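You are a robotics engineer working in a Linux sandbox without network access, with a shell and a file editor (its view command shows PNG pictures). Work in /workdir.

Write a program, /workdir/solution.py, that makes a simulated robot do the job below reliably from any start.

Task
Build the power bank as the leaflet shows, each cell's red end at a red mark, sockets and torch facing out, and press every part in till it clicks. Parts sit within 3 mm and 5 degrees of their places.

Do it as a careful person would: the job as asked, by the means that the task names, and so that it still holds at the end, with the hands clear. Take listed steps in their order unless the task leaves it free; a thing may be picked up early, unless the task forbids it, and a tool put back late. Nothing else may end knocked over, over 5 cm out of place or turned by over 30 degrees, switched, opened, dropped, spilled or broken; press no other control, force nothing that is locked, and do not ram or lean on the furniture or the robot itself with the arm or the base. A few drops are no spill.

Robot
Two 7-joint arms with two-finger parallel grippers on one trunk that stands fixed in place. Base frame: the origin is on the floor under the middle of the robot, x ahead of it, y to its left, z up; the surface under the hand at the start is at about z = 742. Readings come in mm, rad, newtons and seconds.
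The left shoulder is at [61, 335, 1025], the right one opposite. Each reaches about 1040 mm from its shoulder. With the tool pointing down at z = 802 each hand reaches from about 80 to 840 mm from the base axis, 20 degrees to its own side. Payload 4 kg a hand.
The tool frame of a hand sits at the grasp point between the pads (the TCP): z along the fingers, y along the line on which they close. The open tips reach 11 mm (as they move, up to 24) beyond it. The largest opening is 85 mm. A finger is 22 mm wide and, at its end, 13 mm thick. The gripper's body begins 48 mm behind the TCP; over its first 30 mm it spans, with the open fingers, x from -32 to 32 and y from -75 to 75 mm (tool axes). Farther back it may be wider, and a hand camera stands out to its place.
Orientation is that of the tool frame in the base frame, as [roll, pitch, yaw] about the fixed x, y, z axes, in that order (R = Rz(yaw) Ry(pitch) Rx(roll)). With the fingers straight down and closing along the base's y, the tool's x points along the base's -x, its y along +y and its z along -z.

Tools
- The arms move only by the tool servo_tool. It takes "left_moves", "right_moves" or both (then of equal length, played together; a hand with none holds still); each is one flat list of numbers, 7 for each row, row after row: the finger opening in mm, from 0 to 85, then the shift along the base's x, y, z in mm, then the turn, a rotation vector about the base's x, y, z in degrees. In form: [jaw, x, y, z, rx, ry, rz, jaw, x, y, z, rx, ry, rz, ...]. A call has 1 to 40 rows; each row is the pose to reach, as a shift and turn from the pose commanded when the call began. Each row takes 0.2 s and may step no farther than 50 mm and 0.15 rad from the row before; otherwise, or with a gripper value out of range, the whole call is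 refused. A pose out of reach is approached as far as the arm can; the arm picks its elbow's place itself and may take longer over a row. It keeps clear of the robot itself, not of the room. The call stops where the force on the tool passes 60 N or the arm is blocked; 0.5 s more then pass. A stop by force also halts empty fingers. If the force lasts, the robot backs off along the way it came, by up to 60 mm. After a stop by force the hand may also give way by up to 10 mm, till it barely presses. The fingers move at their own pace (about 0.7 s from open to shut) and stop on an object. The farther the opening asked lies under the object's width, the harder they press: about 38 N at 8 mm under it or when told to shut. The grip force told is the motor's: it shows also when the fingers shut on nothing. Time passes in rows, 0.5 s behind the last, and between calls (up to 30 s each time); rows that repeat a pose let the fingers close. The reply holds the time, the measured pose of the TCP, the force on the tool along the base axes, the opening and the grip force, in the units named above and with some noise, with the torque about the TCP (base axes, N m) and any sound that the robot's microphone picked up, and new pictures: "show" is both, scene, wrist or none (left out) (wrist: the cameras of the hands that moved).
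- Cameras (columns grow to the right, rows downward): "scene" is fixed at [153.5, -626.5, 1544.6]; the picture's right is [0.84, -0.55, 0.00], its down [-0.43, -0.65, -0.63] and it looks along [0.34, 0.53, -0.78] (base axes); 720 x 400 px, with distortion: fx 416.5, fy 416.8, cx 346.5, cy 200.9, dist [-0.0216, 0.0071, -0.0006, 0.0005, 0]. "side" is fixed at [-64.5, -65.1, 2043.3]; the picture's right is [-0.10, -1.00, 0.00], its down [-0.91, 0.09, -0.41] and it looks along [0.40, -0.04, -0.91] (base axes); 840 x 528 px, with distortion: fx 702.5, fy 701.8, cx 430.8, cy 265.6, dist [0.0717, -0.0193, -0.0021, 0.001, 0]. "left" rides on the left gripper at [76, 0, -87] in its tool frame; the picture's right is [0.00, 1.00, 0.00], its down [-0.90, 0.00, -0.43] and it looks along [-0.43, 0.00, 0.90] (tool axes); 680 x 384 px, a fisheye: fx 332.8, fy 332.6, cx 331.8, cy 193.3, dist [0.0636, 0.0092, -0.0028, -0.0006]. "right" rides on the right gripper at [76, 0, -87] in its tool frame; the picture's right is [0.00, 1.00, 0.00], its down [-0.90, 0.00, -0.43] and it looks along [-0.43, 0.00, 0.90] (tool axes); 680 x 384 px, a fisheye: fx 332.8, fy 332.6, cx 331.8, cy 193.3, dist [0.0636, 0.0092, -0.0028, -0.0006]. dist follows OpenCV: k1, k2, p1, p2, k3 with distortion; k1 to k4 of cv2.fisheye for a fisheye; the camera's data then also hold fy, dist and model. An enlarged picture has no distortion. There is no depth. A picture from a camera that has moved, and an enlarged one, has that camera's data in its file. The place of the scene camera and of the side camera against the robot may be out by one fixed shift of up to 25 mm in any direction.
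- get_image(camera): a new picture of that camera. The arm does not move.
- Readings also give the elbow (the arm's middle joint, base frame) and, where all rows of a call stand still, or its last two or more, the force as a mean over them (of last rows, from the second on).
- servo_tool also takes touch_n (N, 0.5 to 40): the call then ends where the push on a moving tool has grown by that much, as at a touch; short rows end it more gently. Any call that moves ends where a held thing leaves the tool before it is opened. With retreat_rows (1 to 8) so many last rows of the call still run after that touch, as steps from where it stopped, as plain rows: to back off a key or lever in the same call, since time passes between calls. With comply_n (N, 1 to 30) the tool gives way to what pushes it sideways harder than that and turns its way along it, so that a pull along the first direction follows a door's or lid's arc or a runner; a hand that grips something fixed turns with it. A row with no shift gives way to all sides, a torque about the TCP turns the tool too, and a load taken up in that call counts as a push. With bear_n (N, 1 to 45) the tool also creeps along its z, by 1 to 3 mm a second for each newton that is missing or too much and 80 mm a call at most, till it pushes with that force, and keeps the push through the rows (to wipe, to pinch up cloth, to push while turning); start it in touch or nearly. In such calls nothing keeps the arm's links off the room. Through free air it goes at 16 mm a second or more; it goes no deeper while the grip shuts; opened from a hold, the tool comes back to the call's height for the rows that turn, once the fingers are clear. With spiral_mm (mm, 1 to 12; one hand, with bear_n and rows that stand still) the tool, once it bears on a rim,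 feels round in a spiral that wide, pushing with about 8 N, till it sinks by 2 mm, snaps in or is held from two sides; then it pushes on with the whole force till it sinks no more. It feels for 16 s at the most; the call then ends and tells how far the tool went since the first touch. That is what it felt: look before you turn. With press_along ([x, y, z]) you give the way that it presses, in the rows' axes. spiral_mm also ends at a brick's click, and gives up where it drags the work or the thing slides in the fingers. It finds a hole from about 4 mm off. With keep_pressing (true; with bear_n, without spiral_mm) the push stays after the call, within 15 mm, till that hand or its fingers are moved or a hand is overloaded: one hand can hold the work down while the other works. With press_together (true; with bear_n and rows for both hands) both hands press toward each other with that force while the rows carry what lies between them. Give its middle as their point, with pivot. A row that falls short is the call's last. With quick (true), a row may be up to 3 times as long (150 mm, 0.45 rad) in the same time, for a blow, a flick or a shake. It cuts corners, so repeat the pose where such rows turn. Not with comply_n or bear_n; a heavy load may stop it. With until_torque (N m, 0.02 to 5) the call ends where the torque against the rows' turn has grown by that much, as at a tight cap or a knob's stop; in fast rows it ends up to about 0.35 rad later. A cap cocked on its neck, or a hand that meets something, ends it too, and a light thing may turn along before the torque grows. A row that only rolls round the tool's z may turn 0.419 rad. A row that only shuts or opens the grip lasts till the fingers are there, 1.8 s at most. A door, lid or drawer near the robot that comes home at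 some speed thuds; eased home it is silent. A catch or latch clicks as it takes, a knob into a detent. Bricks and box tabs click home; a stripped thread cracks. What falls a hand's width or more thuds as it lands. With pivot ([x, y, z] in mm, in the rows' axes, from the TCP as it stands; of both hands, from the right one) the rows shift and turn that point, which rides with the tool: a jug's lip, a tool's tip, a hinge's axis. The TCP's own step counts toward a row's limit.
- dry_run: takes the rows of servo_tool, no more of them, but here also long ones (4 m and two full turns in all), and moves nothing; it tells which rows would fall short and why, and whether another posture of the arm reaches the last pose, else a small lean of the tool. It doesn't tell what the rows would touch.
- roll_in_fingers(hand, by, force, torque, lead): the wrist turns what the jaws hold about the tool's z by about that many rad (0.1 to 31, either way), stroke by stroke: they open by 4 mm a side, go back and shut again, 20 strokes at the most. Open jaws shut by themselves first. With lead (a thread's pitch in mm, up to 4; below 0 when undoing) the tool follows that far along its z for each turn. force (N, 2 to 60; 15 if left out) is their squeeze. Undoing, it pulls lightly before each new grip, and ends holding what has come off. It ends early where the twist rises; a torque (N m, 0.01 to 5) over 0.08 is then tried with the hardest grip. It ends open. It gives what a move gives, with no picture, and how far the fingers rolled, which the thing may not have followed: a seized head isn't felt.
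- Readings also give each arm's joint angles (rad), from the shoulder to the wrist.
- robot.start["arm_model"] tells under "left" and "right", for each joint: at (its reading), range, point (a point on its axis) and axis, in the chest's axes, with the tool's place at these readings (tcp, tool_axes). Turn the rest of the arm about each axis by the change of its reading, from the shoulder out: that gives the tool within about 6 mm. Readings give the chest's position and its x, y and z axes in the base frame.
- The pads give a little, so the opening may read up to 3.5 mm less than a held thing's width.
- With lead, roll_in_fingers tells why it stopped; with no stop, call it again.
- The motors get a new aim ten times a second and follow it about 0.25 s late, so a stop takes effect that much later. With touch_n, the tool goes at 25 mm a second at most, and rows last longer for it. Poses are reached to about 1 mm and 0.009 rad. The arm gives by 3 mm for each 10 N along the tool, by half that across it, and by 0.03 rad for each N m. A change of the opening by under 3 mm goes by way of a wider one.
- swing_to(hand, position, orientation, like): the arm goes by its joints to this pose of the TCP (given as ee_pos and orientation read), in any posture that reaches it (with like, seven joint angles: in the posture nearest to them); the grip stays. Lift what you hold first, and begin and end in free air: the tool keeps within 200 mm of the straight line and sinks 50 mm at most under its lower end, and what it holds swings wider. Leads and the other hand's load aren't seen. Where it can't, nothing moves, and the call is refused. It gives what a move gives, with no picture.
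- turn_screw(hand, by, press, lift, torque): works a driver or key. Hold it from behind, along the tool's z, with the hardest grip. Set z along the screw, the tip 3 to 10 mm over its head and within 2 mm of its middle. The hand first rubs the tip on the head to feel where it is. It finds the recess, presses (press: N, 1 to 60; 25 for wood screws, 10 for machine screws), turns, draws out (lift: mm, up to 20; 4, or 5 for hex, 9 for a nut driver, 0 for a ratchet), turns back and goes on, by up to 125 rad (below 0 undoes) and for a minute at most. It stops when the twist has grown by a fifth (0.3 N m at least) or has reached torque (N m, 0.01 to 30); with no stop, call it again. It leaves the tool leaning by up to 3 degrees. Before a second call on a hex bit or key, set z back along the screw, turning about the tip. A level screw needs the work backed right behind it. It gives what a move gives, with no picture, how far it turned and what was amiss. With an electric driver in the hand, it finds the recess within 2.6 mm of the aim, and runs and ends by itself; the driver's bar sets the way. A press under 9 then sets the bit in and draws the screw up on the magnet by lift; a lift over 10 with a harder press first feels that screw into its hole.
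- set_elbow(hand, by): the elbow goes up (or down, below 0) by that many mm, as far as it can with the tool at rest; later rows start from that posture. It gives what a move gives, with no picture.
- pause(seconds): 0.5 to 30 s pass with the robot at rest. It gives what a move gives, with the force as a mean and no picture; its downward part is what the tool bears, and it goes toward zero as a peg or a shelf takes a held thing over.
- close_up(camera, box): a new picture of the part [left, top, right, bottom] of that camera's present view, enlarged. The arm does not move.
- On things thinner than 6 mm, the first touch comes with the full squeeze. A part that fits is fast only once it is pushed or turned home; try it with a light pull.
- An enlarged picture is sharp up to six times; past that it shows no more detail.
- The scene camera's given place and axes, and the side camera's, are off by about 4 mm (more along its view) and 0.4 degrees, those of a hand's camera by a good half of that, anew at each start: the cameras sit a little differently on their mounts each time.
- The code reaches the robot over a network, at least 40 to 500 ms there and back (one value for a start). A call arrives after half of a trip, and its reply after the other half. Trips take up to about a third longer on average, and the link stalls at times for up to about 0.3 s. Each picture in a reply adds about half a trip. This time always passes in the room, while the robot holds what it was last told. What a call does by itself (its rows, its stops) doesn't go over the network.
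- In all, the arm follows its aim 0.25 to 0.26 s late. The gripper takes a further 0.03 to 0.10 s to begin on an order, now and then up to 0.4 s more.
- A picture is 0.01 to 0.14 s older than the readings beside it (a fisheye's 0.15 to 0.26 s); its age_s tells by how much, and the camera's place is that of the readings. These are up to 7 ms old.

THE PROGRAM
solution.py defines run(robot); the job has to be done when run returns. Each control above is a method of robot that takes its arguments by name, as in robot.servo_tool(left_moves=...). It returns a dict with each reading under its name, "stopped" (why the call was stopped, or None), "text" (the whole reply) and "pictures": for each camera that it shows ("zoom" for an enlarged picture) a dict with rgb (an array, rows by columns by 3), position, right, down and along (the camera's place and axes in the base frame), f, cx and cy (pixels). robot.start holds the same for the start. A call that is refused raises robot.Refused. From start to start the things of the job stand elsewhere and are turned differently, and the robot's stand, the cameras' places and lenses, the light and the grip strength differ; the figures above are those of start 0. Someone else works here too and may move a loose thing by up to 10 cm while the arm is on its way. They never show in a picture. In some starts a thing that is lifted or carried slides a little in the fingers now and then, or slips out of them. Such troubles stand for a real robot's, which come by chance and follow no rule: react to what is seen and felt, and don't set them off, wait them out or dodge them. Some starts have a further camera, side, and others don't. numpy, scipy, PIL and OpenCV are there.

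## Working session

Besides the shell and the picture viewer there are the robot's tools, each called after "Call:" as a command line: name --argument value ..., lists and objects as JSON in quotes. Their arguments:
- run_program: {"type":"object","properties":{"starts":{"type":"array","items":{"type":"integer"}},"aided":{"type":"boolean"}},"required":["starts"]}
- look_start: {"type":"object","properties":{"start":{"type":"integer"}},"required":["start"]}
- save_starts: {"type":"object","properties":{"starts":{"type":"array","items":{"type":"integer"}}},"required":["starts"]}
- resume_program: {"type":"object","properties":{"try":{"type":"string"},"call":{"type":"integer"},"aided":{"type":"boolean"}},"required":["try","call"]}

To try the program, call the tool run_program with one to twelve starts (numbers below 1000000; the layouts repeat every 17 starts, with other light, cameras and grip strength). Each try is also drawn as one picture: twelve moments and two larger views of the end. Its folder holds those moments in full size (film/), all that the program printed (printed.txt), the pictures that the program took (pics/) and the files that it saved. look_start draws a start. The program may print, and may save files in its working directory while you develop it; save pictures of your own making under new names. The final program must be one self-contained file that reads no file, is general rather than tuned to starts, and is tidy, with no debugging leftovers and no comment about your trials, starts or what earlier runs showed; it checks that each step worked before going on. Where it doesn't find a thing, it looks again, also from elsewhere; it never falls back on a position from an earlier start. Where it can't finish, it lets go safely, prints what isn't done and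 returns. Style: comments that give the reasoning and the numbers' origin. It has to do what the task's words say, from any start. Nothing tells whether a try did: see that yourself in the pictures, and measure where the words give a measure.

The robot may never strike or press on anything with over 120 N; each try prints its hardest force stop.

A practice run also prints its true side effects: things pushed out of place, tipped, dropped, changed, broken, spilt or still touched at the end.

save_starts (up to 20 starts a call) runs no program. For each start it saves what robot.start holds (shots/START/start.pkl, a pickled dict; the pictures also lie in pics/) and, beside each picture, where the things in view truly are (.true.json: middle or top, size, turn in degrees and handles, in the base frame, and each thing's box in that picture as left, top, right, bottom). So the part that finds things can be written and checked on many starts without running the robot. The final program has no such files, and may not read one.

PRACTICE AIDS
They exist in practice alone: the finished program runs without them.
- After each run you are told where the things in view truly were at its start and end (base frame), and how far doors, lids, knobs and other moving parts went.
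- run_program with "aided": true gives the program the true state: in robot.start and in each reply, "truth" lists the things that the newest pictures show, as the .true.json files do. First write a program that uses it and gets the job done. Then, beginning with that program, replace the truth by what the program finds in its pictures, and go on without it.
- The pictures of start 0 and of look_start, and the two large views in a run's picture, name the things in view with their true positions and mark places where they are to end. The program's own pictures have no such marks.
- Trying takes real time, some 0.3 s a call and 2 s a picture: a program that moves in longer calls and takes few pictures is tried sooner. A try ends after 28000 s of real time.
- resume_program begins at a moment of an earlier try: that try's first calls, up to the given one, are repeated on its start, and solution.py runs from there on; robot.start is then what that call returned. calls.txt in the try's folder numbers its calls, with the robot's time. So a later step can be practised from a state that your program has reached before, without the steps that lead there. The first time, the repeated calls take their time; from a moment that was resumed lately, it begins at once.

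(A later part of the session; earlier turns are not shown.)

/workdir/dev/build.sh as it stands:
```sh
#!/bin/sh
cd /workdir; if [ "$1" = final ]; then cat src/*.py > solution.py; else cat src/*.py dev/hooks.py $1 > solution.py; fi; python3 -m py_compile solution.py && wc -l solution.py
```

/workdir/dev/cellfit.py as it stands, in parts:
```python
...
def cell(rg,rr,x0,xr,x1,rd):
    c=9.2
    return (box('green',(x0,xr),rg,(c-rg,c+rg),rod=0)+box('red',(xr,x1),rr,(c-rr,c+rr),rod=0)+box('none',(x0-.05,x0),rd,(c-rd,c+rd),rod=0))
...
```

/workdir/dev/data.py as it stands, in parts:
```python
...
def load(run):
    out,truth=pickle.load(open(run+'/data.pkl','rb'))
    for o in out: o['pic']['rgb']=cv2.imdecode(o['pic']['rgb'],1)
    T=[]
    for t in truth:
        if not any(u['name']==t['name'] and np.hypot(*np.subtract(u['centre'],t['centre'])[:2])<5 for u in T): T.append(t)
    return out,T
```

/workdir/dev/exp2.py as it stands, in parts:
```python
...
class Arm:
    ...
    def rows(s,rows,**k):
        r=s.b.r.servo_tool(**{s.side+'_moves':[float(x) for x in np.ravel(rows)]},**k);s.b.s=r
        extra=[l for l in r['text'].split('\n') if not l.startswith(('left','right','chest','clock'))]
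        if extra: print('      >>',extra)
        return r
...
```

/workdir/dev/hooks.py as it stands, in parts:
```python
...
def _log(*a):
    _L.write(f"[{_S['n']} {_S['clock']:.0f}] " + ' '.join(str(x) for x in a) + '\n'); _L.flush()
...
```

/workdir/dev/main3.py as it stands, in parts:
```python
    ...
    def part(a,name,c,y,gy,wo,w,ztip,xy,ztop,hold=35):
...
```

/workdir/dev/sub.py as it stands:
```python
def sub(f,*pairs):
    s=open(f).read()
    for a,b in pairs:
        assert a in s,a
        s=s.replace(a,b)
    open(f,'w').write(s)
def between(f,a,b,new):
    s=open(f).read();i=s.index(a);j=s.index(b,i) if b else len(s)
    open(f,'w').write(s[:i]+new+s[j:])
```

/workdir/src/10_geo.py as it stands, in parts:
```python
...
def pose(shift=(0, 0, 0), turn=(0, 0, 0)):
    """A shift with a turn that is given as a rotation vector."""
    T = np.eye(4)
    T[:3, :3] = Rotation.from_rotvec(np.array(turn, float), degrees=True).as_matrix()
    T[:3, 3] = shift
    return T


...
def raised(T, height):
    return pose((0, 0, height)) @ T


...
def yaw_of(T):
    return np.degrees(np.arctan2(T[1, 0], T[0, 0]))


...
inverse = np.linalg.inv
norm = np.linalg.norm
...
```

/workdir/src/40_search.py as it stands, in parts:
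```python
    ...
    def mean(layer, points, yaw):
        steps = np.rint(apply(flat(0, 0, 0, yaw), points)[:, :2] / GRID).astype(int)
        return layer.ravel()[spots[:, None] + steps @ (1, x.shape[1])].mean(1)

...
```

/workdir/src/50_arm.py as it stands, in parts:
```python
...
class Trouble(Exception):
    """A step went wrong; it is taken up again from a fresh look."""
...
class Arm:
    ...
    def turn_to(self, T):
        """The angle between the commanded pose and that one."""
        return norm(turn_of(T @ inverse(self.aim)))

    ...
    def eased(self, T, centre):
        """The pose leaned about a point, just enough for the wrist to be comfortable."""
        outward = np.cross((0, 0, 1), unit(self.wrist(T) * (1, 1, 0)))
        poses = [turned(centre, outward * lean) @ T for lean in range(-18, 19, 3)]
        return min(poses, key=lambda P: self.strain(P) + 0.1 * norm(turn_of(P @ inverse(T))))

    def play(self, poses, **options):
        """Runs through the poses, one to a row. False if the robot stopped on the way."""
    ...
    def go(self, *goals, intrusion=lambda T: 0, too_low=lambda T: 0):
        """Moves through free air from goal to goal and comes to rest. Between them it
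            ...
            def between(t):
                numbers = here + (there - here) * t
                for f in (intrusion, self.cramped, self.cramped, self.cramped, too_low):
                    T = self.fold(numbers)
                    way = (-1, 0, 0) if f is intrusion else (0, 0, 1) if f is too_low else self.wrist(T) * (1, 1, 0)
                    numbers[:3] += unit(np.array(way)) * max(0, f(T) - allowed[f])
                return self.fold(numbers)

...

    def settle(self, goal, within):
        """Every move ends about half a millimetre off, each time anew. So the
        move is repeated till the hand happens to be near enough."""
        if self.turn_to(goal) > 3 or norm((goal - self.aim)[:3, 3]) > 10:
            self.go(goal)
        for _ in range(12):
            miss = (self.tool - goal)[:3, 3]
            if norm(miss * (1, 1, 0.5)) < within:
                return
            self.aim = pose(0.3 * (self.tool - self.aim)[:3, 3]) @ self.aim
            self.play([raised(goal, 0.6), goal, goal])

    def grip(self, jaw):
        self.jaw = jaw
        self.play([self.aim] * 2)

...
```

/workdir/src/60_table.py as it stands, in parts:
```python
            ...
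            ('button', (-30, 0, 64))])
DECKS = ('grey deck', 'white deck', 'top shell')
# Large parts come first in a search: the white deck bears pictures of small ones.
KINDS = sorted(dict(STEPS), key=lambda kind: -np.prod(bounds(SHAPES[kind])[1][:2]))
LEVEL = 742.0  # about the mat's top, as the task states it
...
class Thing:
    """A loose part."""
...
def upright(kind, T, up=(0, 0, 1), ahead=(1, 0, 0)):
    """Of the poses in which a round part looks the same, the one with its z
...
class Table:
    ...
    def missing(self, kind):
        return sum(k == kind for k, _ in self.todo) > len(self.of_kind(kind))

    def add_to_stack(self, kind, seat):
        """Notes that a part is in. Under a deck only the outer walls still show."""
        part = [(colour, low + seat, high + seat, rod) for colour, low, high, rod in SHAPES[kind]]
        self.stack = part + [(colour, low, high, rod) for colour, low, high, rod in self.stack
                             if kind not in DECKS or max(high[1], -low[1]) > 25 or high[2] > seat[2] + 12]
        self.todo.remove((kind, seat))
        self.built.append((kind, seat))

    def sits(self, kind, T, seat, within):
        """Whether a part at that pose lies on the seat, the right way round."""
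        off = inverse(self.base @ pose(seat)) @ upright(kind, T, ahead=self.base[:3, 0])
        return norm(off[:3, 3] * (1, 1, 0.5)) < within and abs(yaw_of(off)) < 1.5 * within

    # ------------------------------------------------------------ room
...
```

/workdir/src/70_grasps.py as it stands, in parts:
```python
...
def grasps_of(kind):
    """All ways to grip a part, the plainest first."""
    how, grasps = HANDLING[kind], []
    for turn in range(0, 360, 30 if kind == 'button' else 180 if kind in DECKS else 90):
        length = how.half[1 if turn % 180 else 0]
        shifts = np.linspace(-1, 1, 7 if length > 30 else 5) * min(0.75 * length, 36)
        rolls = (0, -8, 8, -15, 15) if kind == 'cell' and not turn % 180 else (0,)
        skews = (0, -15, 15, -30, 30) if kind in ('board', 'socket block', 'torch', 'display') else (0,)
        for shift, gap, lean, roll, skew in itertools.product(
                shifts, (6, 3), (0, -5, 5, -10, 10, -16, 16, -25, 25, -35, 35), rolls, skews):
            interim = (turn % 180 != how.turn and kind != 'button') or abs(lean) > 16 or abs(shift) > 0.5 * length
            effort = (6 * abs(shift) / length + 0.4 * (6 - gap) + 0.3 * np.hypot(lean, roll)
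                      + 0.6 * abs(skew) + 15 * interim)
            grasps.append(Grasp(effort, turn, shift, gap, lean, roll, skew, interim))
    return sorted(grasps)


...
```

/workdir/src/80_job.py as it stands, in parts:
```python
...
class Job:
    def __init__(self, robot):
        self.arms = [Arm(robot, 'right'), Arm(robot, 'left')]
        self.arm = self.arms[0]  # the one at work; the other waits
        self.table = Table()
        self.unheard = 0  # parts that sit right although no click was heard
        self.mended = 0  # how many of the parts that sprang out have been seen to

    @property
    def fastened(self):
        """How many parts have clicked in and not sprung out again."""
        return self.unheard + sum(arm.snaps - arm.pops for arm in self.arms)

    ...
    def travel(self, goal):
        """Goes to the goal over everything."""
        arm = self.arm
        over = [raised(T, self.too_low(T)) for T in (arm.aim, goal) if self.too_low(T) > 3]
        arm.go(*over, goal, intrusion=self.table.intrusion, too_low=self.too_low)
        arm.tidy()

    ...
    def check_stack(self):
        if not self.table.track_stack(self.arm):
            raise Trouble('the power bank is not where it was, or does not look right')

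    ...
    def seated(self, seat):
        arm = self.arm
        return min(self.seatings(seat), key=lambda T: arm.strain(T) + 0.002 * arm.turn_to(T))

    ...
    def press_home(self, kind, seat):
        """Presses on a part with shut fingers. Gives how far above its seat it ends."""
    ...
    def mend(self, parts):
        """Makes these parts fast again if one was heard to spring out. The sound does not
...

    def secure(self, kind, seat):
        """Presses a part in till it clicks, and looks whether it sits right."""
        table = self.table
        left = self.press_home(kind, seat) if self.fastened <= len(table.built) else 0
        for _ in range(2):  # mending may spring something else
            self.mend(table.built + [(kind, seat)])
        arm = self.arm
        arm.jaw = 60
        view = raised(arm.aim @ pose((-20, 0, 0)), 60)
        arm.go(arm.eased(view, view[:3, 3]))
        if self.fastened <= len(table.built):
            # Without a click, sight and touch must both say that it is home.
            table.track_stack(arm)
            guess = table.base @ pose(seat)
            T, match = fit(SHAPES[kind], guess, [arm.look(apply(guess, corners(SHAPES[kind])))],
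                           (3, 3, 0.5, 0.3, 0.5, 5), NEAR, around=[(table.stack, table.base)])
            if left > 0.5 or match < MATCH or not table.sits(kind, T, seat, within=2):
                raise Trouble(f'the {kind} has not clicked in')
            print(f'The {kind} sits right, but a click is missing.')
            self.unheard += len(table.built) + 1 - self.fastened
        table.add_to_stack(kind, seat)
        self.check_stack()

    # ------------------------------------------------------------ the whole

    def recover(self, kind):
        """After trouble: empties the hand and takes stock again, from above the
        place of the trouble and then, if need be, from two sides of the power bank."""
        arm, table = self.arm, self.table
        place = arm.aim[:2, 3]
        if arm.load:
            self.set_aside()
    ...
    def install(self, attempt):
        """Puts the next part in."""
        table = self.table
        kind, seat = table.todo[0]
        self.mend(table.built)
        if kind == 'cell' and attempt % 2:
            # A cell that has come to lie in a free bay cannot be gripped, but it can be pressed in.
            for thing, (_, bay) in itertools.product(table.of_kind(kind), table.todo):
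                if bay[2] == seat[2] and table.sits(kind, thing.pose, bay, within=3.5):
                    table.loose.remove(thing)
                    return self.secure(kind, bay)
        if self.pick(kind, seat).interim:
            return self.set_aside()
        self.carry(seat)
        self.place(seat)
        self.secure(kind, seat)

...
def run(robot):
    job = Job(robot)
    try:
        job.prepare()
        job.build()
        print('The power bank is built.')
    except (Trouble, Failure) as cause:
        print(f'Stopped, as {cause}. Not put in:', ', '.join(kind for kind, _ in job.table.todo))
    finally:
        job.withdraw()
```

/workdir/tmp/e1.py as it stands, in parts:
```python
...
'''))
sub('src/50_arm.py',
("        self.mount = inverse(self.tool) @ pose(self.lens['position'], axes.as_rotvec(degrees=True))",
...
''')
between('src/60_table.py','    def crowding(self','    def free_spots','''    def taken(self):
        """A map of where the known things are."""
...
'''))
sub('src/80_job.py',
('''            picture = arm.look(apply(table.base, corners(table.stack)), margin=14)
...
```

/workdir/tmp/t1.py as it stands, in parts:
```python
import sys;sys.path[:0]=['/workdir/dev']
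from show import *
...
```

```bash
cd /workdir && grep -l "click is missing" runs/*/printed.txt; grep -h "not clicked" runs/*/printed.txt | sort | uniq -c; grep -h HEARD runs/*/trace.txt | sed 's/.*HEARD//' | sort | uniq -c; grep -h "settle 0.35" runs/02[789]_*/trace.txt | awk '{print $6}' | sort -n | uniq -c | tr '\n' ' '; echo; grep "settle 0.[35]5* n 12" runs/02[789]_*/trace.txt | cut -c1-120; python3 - <<'E'
import pickle,numpy as np
log=pickle.load(open('/workdir/runs/029_start222/log.pkl','rb'))[0]
for i in range(646,670):
    n,k,r=log[i]
    key=[a for a in k if 'moves' in a]
    s=key[0][:-6] if key else 'right'
    print(i+1,n,s,r[s+'_ee_pos'],r[s+'_force'],np.round(np.reshape(k[key[0]],(-1,7))[-1,1:4],2) if key else '',np.round(np.degrees(r[s+'_joint angles'])))
E
```

```text
runs/029_start222/printed.txt
      1 Again, as the cell has not clicked in
      1 Again, as the torch has not clicked in
     58  pop
     35  pop, pop
   1299  snap
      5  snap, pop
      2  snap, pop, pop
      4  snap, snap
      4  thud
     30 0      10 1      18 2      10 3      11 4       7 5       4 6       4 7       5 8       3 9       7 10       4 11      27 12 
runs/027_start195/trace.txt:[642 1234]    settle 0.35 n 12 [ 0.3  -0.34  0.28] [ 0.38  0.26 -0.23]
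runs/027_start198/trace.txt:[595 1041]    settle 0.35 n 12 [0.88 0.76 0.19] [ 0.2  -0.16 -0.03]
runs/027_start198/trace.txt:[760 1342]    settle 0.35 n 12 [ 0.21 -0.21  0.13] [-0.02  0.22 -0.09]
runs/027_start201/trace.txt:[634 1159]    settle 0.5 n 12 [-0.27  0.13  0.38] [ 0.03  0.14 -0.29]
runs/027_start201/trace.txt:[800 1454]    settle 0.35 n 12 [-0.89 -0.15  0.15] [-0.11 -0.01  0.22]
runs/027_start202/trace.txt:[698 1215]    settle 0.35 n 12 [-0.46 -0.76  0.17] [0.2  0.34 0.07]
runs/027_start205/trace.txt:[561 1088]    settle 0.5 n 12 [0.13 0.21 0.31] [-0.44 -0.37 -0.4 ]
runs/027_start205/trace.txt:[611 1178]    settle 0.35 n 12 [0.96 0.09 0.8 ] [-0.1  -0.23  0.18]
runs/027_start205/trace.txt:[692 1327]    settle 0.35 n 12 [0.28 0.35 0.15] [-0.14  0.17  0.02]
runs/027_start206/trace.txt:[693 1206]    settle 0.35 n 12 [-0.34  0.26  0.42] [-0.06  0.1  -0.13]
runs/028_start197/trace.txt:[716 1438]    settle 0.35 n 12 [0.35 0.33 0.3 ] [ 0.31 -0.03 -0.37]
runs/028_start200/trace.txt:[627 1095]    settle 0.35 n 12 [ 0.04 -0.53  0.58] [ 0.2  -0.19 -0.28]
runs/028_start209/trace.txt:[589 1119]    settle 0.35 n 12 [-0.06 -0.59  0.16] [0.35 0.14 0.1 ]
runs/028_start211/trace.txt:[553 1036]    settle 0.5 n 12 [ 0.51 -0.45 -0.34] [ 0.03 -0.09  0.35]
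runs/028_start211/trace.txt:[677 1274]    settle 0.35 n 12 [-0.45 -1.11  0.59] [-0.11 -0.16 -0.05]
runs/028_start211/trace.txt:[802 1510]    settle 0.35 n 12 [ 0.3  -0.18 -0.  ] [-0.39 -0.31  0.07]
runs/028_start213/trace.txt:[316 524]    settle 0.5 n 12 [0.61 0.06 0.25] [-0.15  0.16 -0.13]
runs/028_start213/trace.txt:[578 998]    settle 0.35 n 12 [ 0.03  0.31 -0.16] [ 0.05 -0.04 -0.07]
runs/028_start213/trace.txt:[624 1072]    settle 0.35 n 12 [-0.53  0.25 -0.03] [-0.22  0.04  0.  ]
runs/028_start214/trace.txt:[336 564]    settle 0.5 n 12 [-0.2  -0.88  0.02] [ 0.04 -0.08  0.25]
runs/028_start214/trace.txt:[703 1225]    settle 0.35 n 12 [ 0.54 -0.15  0.28] [-0.1  -0.27  0.1 ]
runs/028_start215/trace.txt:[644 1306]    settle 0.35 n 12 [-0.33  0.89  0.21] [-0.03  0.58  0.1 ]
runs/029_start218/trace.txt:[702 1253]    settle 0.35 n 12 [-0.2  -0.53 -0.04] [-0.08 -0.06 -0.26]
runs/029_start219/trace.txt:[622 1239]    settle 0.35 n 12 [ 0.27 -0.64  0.54] [-0.07 -0.19  0.34]
runs/029_start220/trace.txt:[679 1338]    settle 0.35 n 12 [-0.24  0.18 -0.03] [-0.04 -0.57 -0.14]
runs/029_start220/trace.txt:[755 1481]    settle 0.35 n 12 [-0.06  0.26 -0.16] [-0.33  0.08 -0.46]
runs/029_start222/trace.txt:[614 1041]    settle 0.35 n 12 [ 0.14 -0.4  -0.73] [ 0.25 -0.11  0.2 ]
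runs/029_start222/trace.txt:[660 1112]    settle 0.35 n 12 [-1.19  0.29 -0.69] [ 0.01 -0.2   0.12]
runs/029_start224/trace.txt:[616 1166]    settle 0.35 n 12 [-0.68  0.4   0.12] [ 0.02 -0.51 -0.21]
runs/029_start224/trace.txt:[662 1247]    settle 0.35 n 12 [ 0.28 -0.44 -0.8 ] [-0.2  -0.03 -0.15]
runs/029_start227/trace.txt:[634 1107]    settle 0.35 n 12 [ 0.48 -0.08 -0.09] [-0.1   0.01  0.06]
runs/029_start231/trace.txt:[647 1179]    settle 0.35 n 12 [ 0.93 -0.01  0.12] [ 0.05 -0.15 -0.15]
647 servo_tool right [330.6, -128.5, 828.3] [0.8, 0.2, -0.6] [  0.25  -0.28 -12.64] [ 30.  25.  -9. 125.   8.  31. 137.]
648 servo_tool right [329.5, -129.7, 820.6] [-1.0, 0.5, -0.5] [ 0.  0. -7.] [ 30.  26.  -9. 125.   9.  29. 136.]
649 servo_tool right [329.8, -129.1, 822.1] [0.6, -0.6, -0.6] [0.45 0.27 0.33] [ 30.  26.  -9. 125.   9.  29. 136.]
650 servo_tool right [329.8, -129.1, 822.0] [0.2, 0.2, -0.6] [ 0.36  0.09 -0.12] [ 30.  26.  -9. 125.   9.  29. 136.]
651 servo_tool right [330.9, -129.1, 822.1] [-0.8, 0.4, -0.1] [ 0.36  0.09 -0.09] [ 30.  26.  -9. 125.   9.  29. 136.]
652 servo_tool right [332.0, -129.4, 821.7] [0.2, 0.4, -0.4] [ 0.03  0.09 -0.12] [ 30.  26.  -9. 125.   9.  29. 137.]
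653 servo_tool right [331.9, -129.4, 820.7] [-0.4, 0.0, 0.5] [-0.3   0.18 -0.  ] [ 30.  26.  -9. 125.   9.  29. 137.]
654 servo_tool right [331.1, -128.2, 821.7] [0.6, 0.3, 0.4] [-0.27  0.18  0.3 ] [ 30.  26.  -9. 125.   9.  29. 136.]
655 servo_tool right [330.7, -128.5, 821.9] [-0.5, 0.5, 0.4] [-0.03 -0.18 -0.  ] [ 30.  26.  -9. 125.   9.  29. 136.]
656 servo_tool right [331.8, -128.9, 821.0] [0.3, -0.2, 0.3] [ 0.09 -0.09 -0.06] [ 30.  26.  -9. 125.   9.  29. 136.]
657 servo_tool right [331.9, -128.9, 822.1] [-0.9, 0.2, 0.1] [-0.24  0.03  0.21] [ 30.  26.  -9. 125.   9.  29. 136.]
658 servo_tool right [331.0, -128.4, 822.0] [1.4, 0.2, 0.4] [-0.27  0.03 -0.12] [ 30.  26.  -9. 125.   9.  29. 136.]
659 servo_tool right [330.5, -129.7, 821.0] [-0.2, 0.0, -0.9] [-0.   -0.12 -0.09] [ 30.  26.  -9. 125.   9.  29. 136.]
660 servo_tool right [329.8, -128.5, 821.0] [-0.3, -0.8, 0.0] [0.15 0.27 0.21] [ 30.  26.  -9. 125.   9.  29. 136.]
661 servo_tool right [330.3, -128.6, 821.3] [0.6, 0.7, 0.0] [0. 0. 0.] [ 29.  26. -10. 125.   8.  30. 137.]
662 servo_tool right [330.2, -127.7, 846.4] [-0.1, -0.5, 0.2] [-1.4e-01 -2.0e-02  2.5e+01] [ 28.  23. -11. 123.   7.  35. 138.]
663 servo_tool right [332.1, -128.0, 839.0] [-0.1, 0.0, -0.3] [ 3.05  0.41 -6.79] [ 29.  24.  -9. 123.   6.  33. 139.]
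664 servo_tool right [334.0, -127.7, 838.6] [0.6, 0.0, 0.0] [ 0.54 -0.12  0.27] [ 29.  24.  -9. 123.   6.  33. 139.]
665 servo_tool right [334.0, -127.7, 827.3] [-0.6, 0.1, 0.8] [  0.   0. -20.] [ 29.  25.  -9. 124.   7.  31. 138.]
666 servo_tool right [334.2, -127.5, 827.2] [-0.3, 0.0, 1.0] [-0.1  -0.69 -7.9 ] [ 30.  26.  -9. 123.   7.  32. 138.]
667 servo_tool right [334.5, -127.7, 827.1] [0.5, 0.7, 2.5] [-0.3  -0.89 -8.55] [ 30.  26.  -9. 123.   8.  32. 137.]
668 servo_tool right [334.6, -127.8, 825.7] [-0.4, -1.1, 0.3] [-0.6  -0.69 -9.7 ] [ 29.  26.  -9. 124.   8.  31. 138.]
669 servo_tool right [336.0, -128.1, 839.2] [0.0, 1.1, 0.0] [ 0.  0. 12.] [ 28.  24. -10. 123.   7.  34. 139.]
670 servo_tool right [355.0, -126.7, 898.9] [-0.5, 0.6, 0.4] [19.99  0.63 59.96] [ 25.  19. -12. 115.   5.  47. 142.]
```

```bash
cd /workdir && python3 dev/show.py 029_start222 646 675 677 702
```

```text
(no output)
```

View /workdir/tmp/a.png

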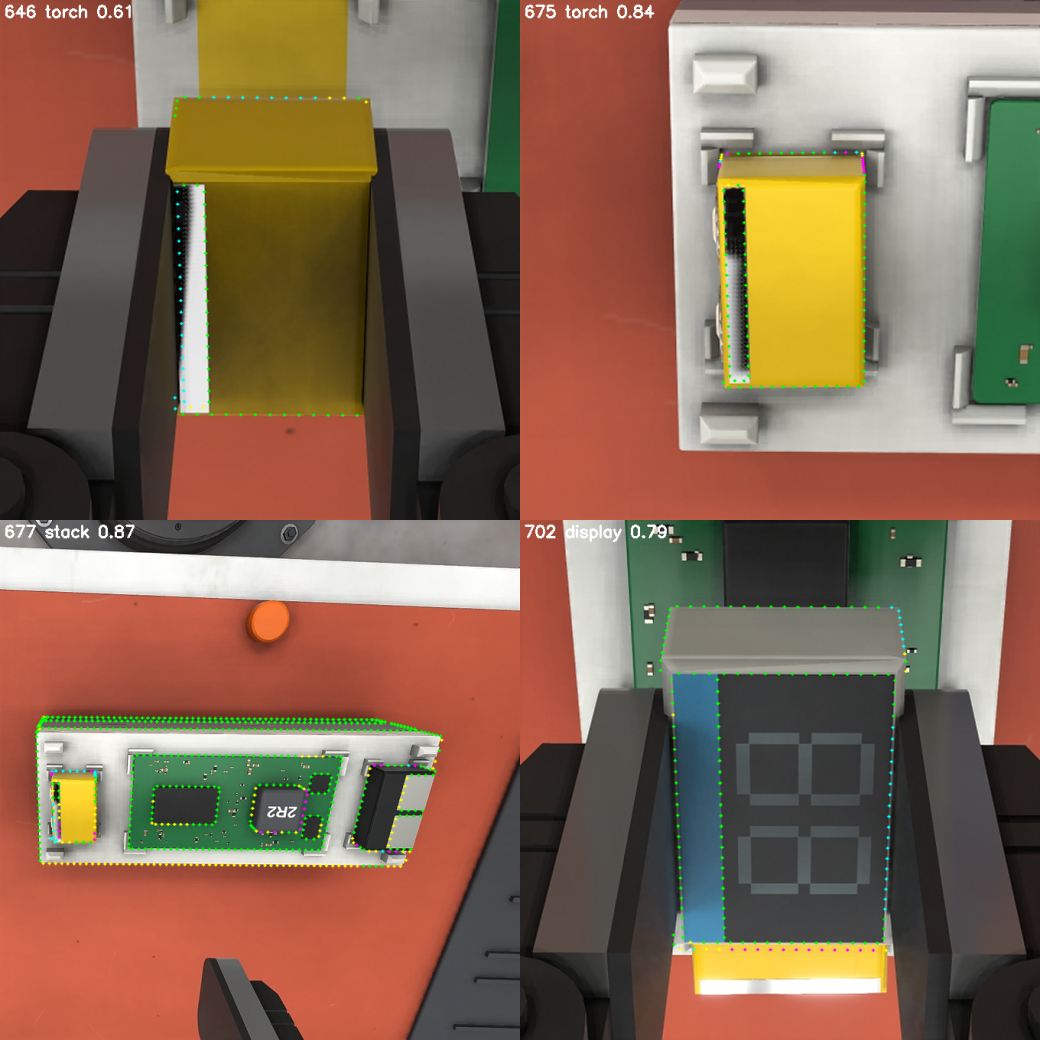

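```bash
cd /workdir && cat > tmp/t2.py <<'E'
import pickle,numpy as np,glob
np.set_printoptions(precision=2,suppress=True)
D=[];S=[]
for f in glob.glob('/workdir/runs/02[89]_*/log.pkl'):
    log=pickle.load(open(f,'rb'))[0]
    for i in range(1,len(log)):
        n,k,r=log[i]
        key=[a for a in k if 'moves' in a]
        if not key: continue
        s=key[0][:-6];rows=np.reshape(k[key[0]],(-1,7))
        pn,pk,pr=log[i-1]
        d=np.subtract(r[s+'_ee_pos'],pr[s+'_ee_pos'])
        if len(rows)==2 and abs(rows[:,1:]).max()<1e-6 and rows[0,0]>0 and key[0] in pk and len(pk[key[0]])==21: D.append(d)
        if len(rows)==3 and key[0] in pk and len(pk[key[0]])==21 and abs(rows[-1,1:4]).max()<1: S.append(d)
D=np.array(D);S=np.array(S);print(len(D),D.mean(0),D.std(0),np.percentile(np.linalg.norm(D[:,:2],axis=1),[50,90,99]));print(len(S),S.mean(0),S.std(0))
E
python3 tmp/t2.py
```

```text
Traceback (most recent call last):
  File "/workdir/tmp/t2.py", line 12, in <module>
    d=np.subtract(r[s+'_ee_pos'],pr[s+'_ee_pos'])
                                 ~~^^^^^^^^^^^^^
KeyError: 'right_ee_pos'
```

```bash
cd /workdir && sed -i "s/        d=np.subtract/        if s+'_ee_pos' not in pr: continue\n        d=np.subtract/" tmp/t2.py && python3 tmp/t2.py
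```

```text
79 [ 0.02 -0.01 -0.06] [0.23 0.28 0.26] [0.1  0.74 1.13]
876 [ 0.03 -0.03  0.  ] [0.62 0.62 0.6 ]
```

```bash
cd /workdir && cat > tmp/e.py <<'E'
import sys;sys.path[:0]=['/workdir/dev']
from sub import *
between('src/50_arm.py',"    def settle(self, goal, within):","    def grip(self, jaw):",'''    def settle(self, goal, within):
        """Every move ends about half a millimetre off, each time anew. So the move is
        repeated till the hand happens to be near enough, and the mean miss is made up
        for. The demand eases slowly, so that the last try is not just any one."""
        if self.turn_to(goal) > 3 or norm((goal - self.aim)[:3, 3]) > 10:
            self.go(goal)
        for tries in range(30):
            miss = (self.tool - goal)[:3, 3]
            if norm(miss * (1, 1, 0.5)) < within * (1 + tries / 20):
                return
            self.aim = pose((self.tool - self.aim)[:3, 3] / (tries + 3)) @ self.aim
            self.play([raised(goal, 0.6), goal, goal])

''')
sub('src/60_table.py',
("""DECKS = ('grey deck', 'white deck', 'top shell')
""","""DECKS = ('grey deck', 'white deck', 'top shell')
FITTINGS = ('board', 'socket block', 'torch', 'display')
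"""),
('''    def sits(self, kind, T, seat, within):
        """Whether a part at that pose lies on the seat, the right way round."""
        off = inverse(self.base @ pose(seat)) @ upright(kind, T, ahead=self.base[:3, 0])
        return norm(off[:3, 3] * (1, 1, 0.5)) < within and abs(yaw_of(off)) < 1.5 * within
''','''    def in_bay(self, cell, seat):
        """Whether a loose cell lies in that bay, the right way round."""
        off = inverse(self.base @ pose(seat)) @ cell.pose
        return norm(off[:3, 3] * (1, 1, 0.5)) < 3.5 and abs(yaw_of(off)) < 5
'''))
sub('src/70_grasps.py',("if kind in ('board', 'socket block', 'torch', 'display') else","if kind in FITTINGS else"))
sub('src/80_job.py',
("""        self.unheard = 0  # parts that sit right although no click was heard
        self.mended = 0  # how many of the parts that sprang out have been seen to
""","""        self.mended = 0  # how many of the parts that sprang out have been seen to
        self.given_up = 0  # and how many of those did not click in again
"""),
('''        """How many parts have clicked in and not sprung out again."""
        return self.unheard + sum''','''        """How many parts have clicked in and not sprung out again, or have been given up."""
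        return self.given_up + sum'''),
("table.sits(kind, thing.pose, bay, within=3.5)","table.in_bay(thing, bay)"),
("""                    return self.secure(kind, bay)
""","""                    return self.secure(kind, bay)
        if kind in FITTINGS and attempt and table.missing(kind) and self.press_home(kind, seat) > -2:
            # It has fallen onto its seat, where it passes for the print under it.
            return self.secure(kind, seat)
"""),
("""        print('The power bank is built.')
""","""        print(f'All parts are in, but {job.given_up} did not stay fast.' if job.given_up
              else 'The power bank is built.')
"""))
between('src/80_job.py',"    def secure(self, kind, seat):","    # ------------------------------------------------------------ the whole",'''    def secure(self, kind, seat):
        """Presses a part in till it clicks, and looks whether the power bank is right with it.
        It gets three rounds: at first it may only slide home, and mending may spring something else."""
        table, mended, left = self.table, self.mended, 0
        for _ in range(3):
            if self.fastened <= len(table.built) and abs(left) < 2:
                left = self.press_home(kind, seat)
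            self.mend(table.built + [(kind, seat)])
        if self.fastened <= len(table.built):
            # Only if something sprang out can the missing click be that of another part.
            if self.mended == mended or not -2 < left < 0.5:
                if left > -2:  # it was felt there, so it is taken out and set anew
                    table.loose.append(Thing(kind, raised(table.base @ pose(seat), left)))
                raise Trouble(f'the {kind} has not clicked in')
            self.given_up += len(table.built) + 1 - self.fastened
        table.add_to_stack(kind, seat)
        arm = self.arm
        arm.jaw = 60
        view = raised(arm.aim @ pose((-20, 0, 0)), 60)
        arm.go(arm.eased(view, view[:3, 3]))
        self.check_stack()

''')
E
python3 tmp/e.py; grep -n "sits\|unheard\|upright(" src/*.py; awk 'length>120' src/*.py
cat > dev/exp6.py <<'E'


# practise: parts that do not click at first, and parts lost above their seat
import zlib as _z
_E = dict(done=set())
def _mode(s, kind):
    if 'seed' not in _E: _E['seed'] = _z.crc32(s.arm.robot.start['pictures']['scene']['rgb'].tobytes()); _log('seed', _E['seed'])
    if (kind, 'x') in _E['done']: return None
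    r = np.random.default_rng([_E['seed'], len(kind), ord(kind[0])]).random()
    if kind in DECKS: return 'drop' if r < .25 else None
    if kind == 'board': return 'drop'
    if kind == 'cell' and len(s.table.built) != 3 + 5 * (_E['seed'] % 2): return None
    return 'drop' if r < .5 else 'dumb'
_secure = Job.secure
def _sec(s, kind, seat):
    if _mode(s, kind) == 'dumb' and s.fastened <= len(s.table.built):
        _E['done'].add((kind, 'x')); _log('DUMB', kind)
        s.press_home = lambda *a: 0
    try: return _secure(s, kind, seat)
    finally: s.__dict__.pop('press_home', 0)
Job.secure = _sec
_place = Job.place
def _pl(s, seat):
    kind = s.arm.load[0]
    if _mode(s, kind) == 'drop':
        _E['done'].add((kind, 'x')); h = 10 + 12 * np.random.default_rng([_E['seed'], len(kind)]).random()
        s.travel(raised(s.seated(seat), 22)); s.arm.go(raised(s.seated(seat), max(h, 16 * (kind == 'cell')))); _log('DROP', kind, h)
        s.arm.load = None; s.arm.grip(min(s.arm.width + 14, 85))
        raise Trouble(f'the {kind} was dropped for practice')
    return _place(s, seat)
Job.place = _pl
E
dev/build.sh dev/exp6.py
```

```text
src/60_table.py:48:def upright(kind, T, up=(0, 0, 1), ahead=(1, 0, 0)):
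src/60_table.py:214:        T = upright(kind, T)
src/80_job.py:90:        """A hand camera sits a few mm off its stated place. Close-ups of the bottom
src/80_job.py:199:        load = upright(kind, pose(shift * (1, 0, 1)) @ inverse(holding(kind, grasp._replace(skew=0))), (0, 0, -1))
src/80_job.py:213:        table.loose.append(Thing(kind, upright(kind, arm.tool @ load)))
src/80_job.py:243:        arm.load = kind, upright(kind, inverse(arm.tool) @ T, (0, 0, -1), load[:3, 0])
1762 solution.py
```

Call:
run_program --starts '[222,228,229,230,232]'

```text
start 222: the program ran to its end; ended at 1547 s after 909 calls; force stops 0; side effects: none; picture: runs/030_start222/film.png
truly, at the start (base frame, mm): blue bottom shell middle [339.0, -65.0, 751.0], turned -90.0 degrees; green cell middle [301.0, 210.0, 755.0], turned 1.0 degrees; green cell middle [327.0, 355.0, 749.0], turned 20.0 degrees; green cell middle [463.0, 221.0, 758.0], turned -129.0 degrees; green cell middle [566.0, 197.0, 751.0], turned -43.0 degrees; grey cell deck middle [452.0, -62.0, 756.0], turned -88.0 degrees; green cell middle [309.0, 50.0, 751.0], turned -11.0 degrees; green cell middle [380.0, 120.0, 755.0], turned -90.0 degrees; green cell middle [437.0, 92.0, 757.0], turned 69.0 degrees; green cell middle [579.0, 109.0, 751.0], turned 5.0 degrees; white board deck middle [558.0, 3.0, 751.0], turned 88.0 degrees; green charger board middle [414.0, -253.0, 747.0], turned 138.0 degrees; black socket block middle [564.0, -348.0, 747.0], turned 161.0 degrees; yellow torch middle [533.0, -133.0, 748.0], turned -99.0 degrees; charge display middle [320.0, -192.0, 747.0], turned -83.0 degrees; blue top shell middle [455.0, -400.0, 752.0], turned -130.0 degrees
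truly, at the end (base frame, mm): blue bottom shell middle [331.0, -64.0, 751.0], turned -91.0 degrees; green cell middle [342.0, -99.0, 776.0], turned -90.0 degrees; green cell middle [343.0, -28.0, 776.0], turned -92.0 degrees; green cell middle [321.0, -28.0, 776.0], turned -90.0 degrees; green cell middle [321.0, -28.0, 754.0], turned -92.0 degrees; grey cell deck middle [331.0, -64.0, 768.0], turned -91.0 degrees; green cell middle [342.0, -99.0, 754.0], turned -90.0 degrees; green cell middle [343.0, -28.0, 754.0], turned -90.0 degrees; green cell middle [320.0, -99.0, 754.0], turned -91.0 degrees; green cell middle [320.0, -99.0, 776.0], turned -91.0 degrees; white board deck middle [331.0, -64.0, 786.0], turned -91.0 degrees; green charger board middle [331.0, -64.0, 794.0], turned -91.0 degrees; black socket block middle [333.0, -5.0, 794.0], turned -91.0 degrees; yellow torch middle [330.0, -124.0, 795.0], turned -91.0 degrees; charge display middle [331.0, -82.0, 799.0], turned -91.0 degrees; blue top shell middle [331.0, -64.0, 799.0], turned -91.0 degrees
Again, as the cell was dropped for practice
Again, as the board was dropped for practice
Again, as the socket block was dropped for practice
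Again, as the torch has not clicked in
Again, as the display was dropped for practice
Again, as the button was dropped for practice
The power bank is built.

start 228: the program ran to its end; ended at 925 s after 521 calls; force stops 0; side effects: none; picture: runs/030_start228/film.png
truly, at the start (base frame, mm): blue bottom shell middle [320.0, -58.0, 751.0], turned -94.0 degrees; green cell middle [253.0, 221.0, 751.0], turned -48.0 degrees; green cell middle [393.0, 235.0, 755.0], turned 86.0 degrees; green cell middle [443.0, 232.0, 755.0], turned 86.0 degrees; green cell middle [461.0, 188.0, 755.0], turned -7.0 degrees; grey cell deck middle [405.0, -165.0, 756.0], turned 85.0 degrees; green cell middle [225.0, -58.0, 751.0], turned 134.0 degrees; green cell middle [371.0, 165.0, 757.0], turned -52.0 degrees; green cell middle [334.0, 64.0, 751.0], turned 0.0 degrees; green cell middle [519.0, 84.0, 751.0], turned -170.0 degrees; white board deck middle [521.0, -76.0, 751.0], turned -97.0 degrees; green charger board middle [378.0, -305.0, 747.0], turned -154.0 degrees; black socket block middle [302.0, -428.0, 745.0], turned 116.0 degrees; yellow torch middle [392.0, -43.0, 748.0], turned 104.0 degrees; charge display middle [315.0, -218.0, 747.0], turned 157.0 degrees; blue top shell middle [505.0, -298.0, 752.0], turned -95.0 degrees
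truly, at the end (base frame, mm): blue bottom shell middle [298.0, -33.0, 751.0], turned -93.0 degrees; green cell middle [253.0, 221.0, 751.0], turned -48.0 degrees; green cell middle [285.0, -68.0, 754.0], turned -93.0 degrees; green cell middle [405.0, 37.0, 751.0], turned 87.0 degrees; green cell middle [307.0, -69.0, 754.0], turned -94.0 degrees; grey cell deck middle [298.0, -33.0, 770.0], turned -93.0 degrees; green cell middle [225.0, -58.0, 751.0], turned 134.0 degrees; green cell middle [311.0, 1.0, 754.0], turned -94.0 degrees; green cell middle [334.0, 64.0, 751.0], turned 0.0 degrees; green cell middle [289.0, 3.0, 754.0], turned -93.0 degrees; white board deck middle [521.0, -76.0, 751.0], turned -97.0 degrees; green charger board middle [378.0, -305.0, 747.0], turned -154.0 degrees; black socket block middle [302.0, -428.0, 745.0], turned 116.0 degrees; yellow torch middle [392.0, -43.0, 748.0], turned 104.0 degrees; charge display middle [315.0, -218.0, 747.0], turned 157.0 degrees; blue top shell middle [505.0, -298.0, 752.0], turned -95.0 degrees
Again, as the views of the bottom shell disagree
Again, as the cell was dropped for practice
Again, as something is in the way of the cell
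Again, as the grey deck was dropped for practice
Stopped, as the bottom shell is not to be seen. Not put in: grey deck, cell, cell, cell, cell, white deck, board, socket block, torch, display, top shell, button

start 229: the program ran to its end; ended at 1200 s after 631 calls; force stops 0; side effects: none; picture: runs/030_start229/film.png
truly, at the start (base frame, mm): blue bottom shell middle [260.0, 45.0, 751.0], turned -100.0 degrees; green cell middle [234.0, 424.0, 749.0], turned 72.0 degrees; green cell middle [312.0, 302.0, 755.0], turned 85.0 degrees; green cell middle [380.0, 421.0, 749.0], turned -7.0 degrees; green cell middle [546.0, 410.0, 750.0], turned 54.0 degrees; grey cell deck middle [396.0, 50.0, 756.0], turned -97.0 degrees; green cell middle [255.0, 217.0, 755.0], turned -95.0 degrees; green cell middle [304.0, 212.0, 755.0], turned -95.0 degrees; green cell middle [356.0, 240.0, 757.0], turned 122.0 degrees; green cell middle [536.0, 227.0, 751.0], turned -125.0 degrees; white board deck middle [520.0, 76.0, 751.0], turned -94.0 degrees; green charger board middle [264.0, -115.0, 747.0], turned -30.0 degrees; black socket block middle [276.0, -218.0, 747.0], turned -81.0 degrees; yellow torch middle [432.0, -73.0, 748.0], turned -120.0 degrees; charge display middle [385.0, -148.0, 747.0], turned 162.0 degrees; blue top shell middle [507.0, -146.0, 752.0], turned -91.0 degrees
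truly, at the end (base frame, mm): blue bottom shell middle [253.0, 44.0, 751.0], turned -99.0 degrees; green cell middle [259.0, 7.0, 776.0], turned -99.0 degrees; green cell middle [270.0, 77.0, 754.0], turned -98.0 degrees; green cell middle [237.0, 10.0, 776.0], turned -99.0 degrees; grey cell deck middle [253.0, 44.0, 768.0], turned -99.0 degrees; green cell middle [270.0, 77.0, 776.0], turned -100.0 degrees; green cell middle [248.0, 80.0, 754.0], turned -99.0 degrees; green cell middle [259.0, 7.0, 754.0], turned -99.0 degrees; green cell middle [248.0, 80.0, 776.0], turned -99.0 degrees; white board deck middle [253.0, 44.0, 787.0], turned -99.0 degrees; green charger board middle [264.0, -115.0, 747.0], turned -30.0 degrees; black socket block middle [276.0, -218.0, 747.0], turned -81.0 degrees; yellow torch middle [432.0, -73.0, 748.0], turned -120.0 degrees; charge display middle [385.0, -148.0, 747.0], turned 162.0 degrees; blue top shell middle [507.0, -146.0, 752.0], turned -91.0 degrees; orange button middle [354.0, -187.0, 747.0], turned 89.0 degrees
Again, as the cell has moved in the fingers
Again, as the part slipped out of the fingers
Again, as the cell has not clicked in
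Again, as the white deck was dropped for practice
Stopped, as the bottom shell is not to be seen. Not put in: white deck, board, socket block, torch, display, top shell, button

start 230: the program ran to its end; ended at 1683 s after 952 calls; force stops 0; side effects: none; picture: runs/030_start230/film.png
truly, at the start (base frame, mm): blue bottom shell middle [356.0, -22.0, 751.0], turned -72.0 degrees; green cell middle [291.0, 313.0, 755.0], turned 94.0 degrees; green cell middle [344.0, 273.0, 757.0], turned 61.0 degrees; green cell middle [416.0, 284.0, 755.0], turned 93.0 degrees; green cell middle [590.0, 232.0, 751.0], turned 169.0 degrees; grey cell deck middle [554.0, -102.0, 756.0], turned -155.0 degrees; green cell middle [282.0, 107.0, 751.0], turned -166.0 degrees; green cell middle [371.0, 191.0, 755.0], turned -87.0 degrees; green cell middle [421.0, 194.0, 755.0], turned -87.0 degrees; green cell middle [438.0, 69.0, 751.0], turned 80.0 degrees; white board deck middle [586.0, 66.0, 751.0], turned -62.0 degrees; green charger board middle [346.0, -395.0, 745.0], turned -18.0 degrees; black socket block middle [563.0, -217.0, 747.0], turned -172.0 degrees; yellow torch middle [373.0, -215.0, 748.0], turned -5.0 degrees; charge display middle [457.0, -6.0, 747.0], turned 145.0 degrees; blue top shell middle [536.0, -335.0, 752.0], turned -150.0 degrees
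truly, at the end (base frame, mm): blue bottom shell middle [351.0, -26.0, 751.0], turned -73.0 degrees; green cell middle [351.0, -64.0, 776.0], turned -74.0 degrees; green cell middle [330.0, 4.0, 776.0], turned -73.0 degrees; green cell middle [351.0, 11.0, 776.0], turned -72.0 degrees; green cell middle [372.0, -57.0, 776.0], turned -72.0 degrees; grey cell deck middle [351.0, -26.0, 768.0], turned -73.0 degrees; green cell middle [372.0, -57.0, 754.0], turned -73.0 degrees; green cell middle [351.0, 11.0, 754.0], turned -74.0 degrees; green cell middle [351.0, -64.0, 754.0], turned -73.0 degrees; green cell middle [330.0, 4.0, 754.0], turned -73.0 degrees; white board deck middle [351.0, -26.0, 786.0], turned -73.0 degrees; green charger board middle [351.0, -26.0, 794.0], turned -72.0 degrees; black socket block middle [334.0, 30.0, 794.0], turned -73.0 degrees; yellow torch middle [369.0, -84.0, 795.0], turned -73.0 degrees; charge display middle [357.0, -44.0, 799.0], turned -73.0 degrees; blue top shell middle [351.0, -26.0, 799.0], turned -73.0 degrees
Again, as the cell has not clicked in
Again, as the board was dropped for practice
Again, as the socket block was dropped for practice
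Again, as the torch was dropped for practice
Again, as the display has not clicked in
Again, as the button was dropped for practice
The power bank is built.

start 232: the program ran to its end; ended at 749 s after 435 calls; force stops 0; side effects: none; picture: runs/030_start232/film.png
truly, at the start (base frame, mm): blue bottom shell middle [392.0, 18.0, 751.0], turned 159.0 degrees; green cell middle [353.0, 315.0, 755.0], turned -15.0 degrees; green cell middle [428.0, 267.0, 755.0], turned 87.0 degrees; green cell middle [496.0, 274.0, 757.0], turned 120.0 degrees; green cell middle [625.0, 149.0, 751.0], turned -154.0 degrees; grey cell deck middle [510.0, -10.0, 756.0], turned -90.0 degrees; green cell middle [343.0, 163.0, 755.0], turned -133.0 degrees; green cell middle [415.0, 188.0, 758.0], turned -110.0 degrees; green cell middle [474.0, 175.0, 755.0], turned -93.0 degrees; green cell middle [585.0, 123.0, 751.0], turned 110.0 degrees; white board deck middle [620.0, -116.0, 751.0], turned 96.0 degrees; green charger board middle [370.0, -116.0, 747.0], turned -90.0 degrees; black socket block middle [656.0, 49.0, 747.0], turned 63.0 degrees; yellow torch middle [376.0, -287.0, 748.0], turned 86.0 degrees; charge display middle [353.0, -427.0, 745.0], turned -67.0 degrees; blue top shell middle [458.0, -282.0, 752.0], turned 68.0 degrees
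truly, at the end (base frame, mm): blue bottom shell middle [394.0, 27.0, 751.0], turned 159.0 degrees; green cell middle [353.0, 315.0, 755.0], turned -15.0 degrees; green cell middle [365.0, 50.0, 754.0], turned 159.0 degrees; green cell middle [496.0, 274.0, 757.0], turned 120.0 degrees; green cell middle [625.0, 149.0, 751.0], turned -154.0 degrees; grey cell deck middle [394.0, 27.0, 770.0], turned 159.0 degrees; green cell middle [432.0, 24.0, 754.0], turned 159.0 degrees; green cell middle [424.0, 4.0, 754.0], turned 158.0 degrees; green cell middle [357.0, 29.0, 754.0], turned 159.0 degrees; green cell middle [585.0, 123.0, 751.0], turned 110.0 degrees; white board deck middle [620.0, -116.0, 751.0], turned 96.0 degrees; green charger board middle [370.0, -116.0, 747.0], turned -90.0 degrees; black socket block middle [656.0, 49.0, 747.0], turned 63.0 degrees; yellow torch middle [376.0, -287.0, 748.0], turned 86.0 degrees; charge display middle [353.0, -427.0, 745.0], turned -67.0 degrees; blue top shell middle [458.0, -282.0, 752.0], turned 68.0 degrees
Again, as the cell has not clicked in
Again, as the grey deck was dropped for practice
Stopped, as the bottom shell is not to be seen. Not put in: grey deck, cell, cell, cell, cell, white deck, board, socket block, torch, display, top shell, button
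```

```bash
cd /workdir && ls && ls runs | tail -20 && wc -l src/* && cat dev/build.sh && cat dev/exp6.py
```

```text
__pycache__
dev
pics
runs
shots
solution.py
src
start0
tmp
028_start214
028_start215
028_start216
029_start217
029_start218
029_start219
029_start220
029_start221
029_start222
029_start223
029_start224
029_start225
029_start226
029_start227
029_start231
030_start222
030_start228
030_start229
030_start230
030_start232
   79 src/10_geo.py
  161 src/20_shapes.py
  221 src/30_picture.py
   85 src/40_search.py
  252 src/50_arm.py
  300 src/60_table.py
   76 src/70_grasps.py
  489 src/80_job.py
 1663 total
#!/bin/sh
cd /workdir; if [ "$1" = final ]; then cat src/*.py > solution.py; else cat src/*.py dev/hooks.py $1 > solution.py; fi; python3 -m py_compile solution.py && wc -l solution.py


# practise: parts that do not click at first, and parts lost above their seat
import zlib as _z
_E = dict(done=set())
def _mode(s, kind):
    if 'seed' not in _E: _E['seed'] = _z.crc32(s.arm.robot.start['pictures']['scene']['rgb'].tobytes()); _log('seed', _E['seed'])
    if (kind, 'x') in _E['done']: return None
    r = np.random.default_rng([_E['seed'], len(kind), ord(kind[0])]).random()
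    if kind in DECKS: return 'drop' if r < .25 else None
    if kind == 'board': return 'drop'
    if kind == 'cell' and len(s.table.built) != 3 + 5 * (_E['seed'] % 2): return None
    return 'drop' if r < .5 else 'dumb'
_secure = Job.secure
def _sec(s, kind, seat):
    if _mode(s, kind) == 'dumb' and s.fastened <= len(s.table.built):
        _E['done'].add((kind, 'x')); _log('DUMB', kind)
        s.press_home = lambda *a: 0
    try: return _secure(s, kind, seat)
    finally: s.__dict__.pop('press_home', 0)
Job.secure = _sec
_place = Job.place
def _pl(s, seat):
    kind = s.arm.load[0]
    if _mode(s, kind) == 'drop':
        _E['done'].add((kind, 'x')); h = 10 + 12 * np.random.default_rng([_E['seed'], len(kind)]).random()
        s.travel(raised(s.seated(seat), 22)); s.arm.go(raised(s.seated(seat), max(h, 16 * (kind == 'cell')))); _log('DROP', kind, h)
        s.arm.load = None; s.arm.grip(min(s.arm.width + 14, 85))
        raise Trouble(f'the {kind} was dropped for practice')
    return _place(s, seat)
Job.place = _pl
```

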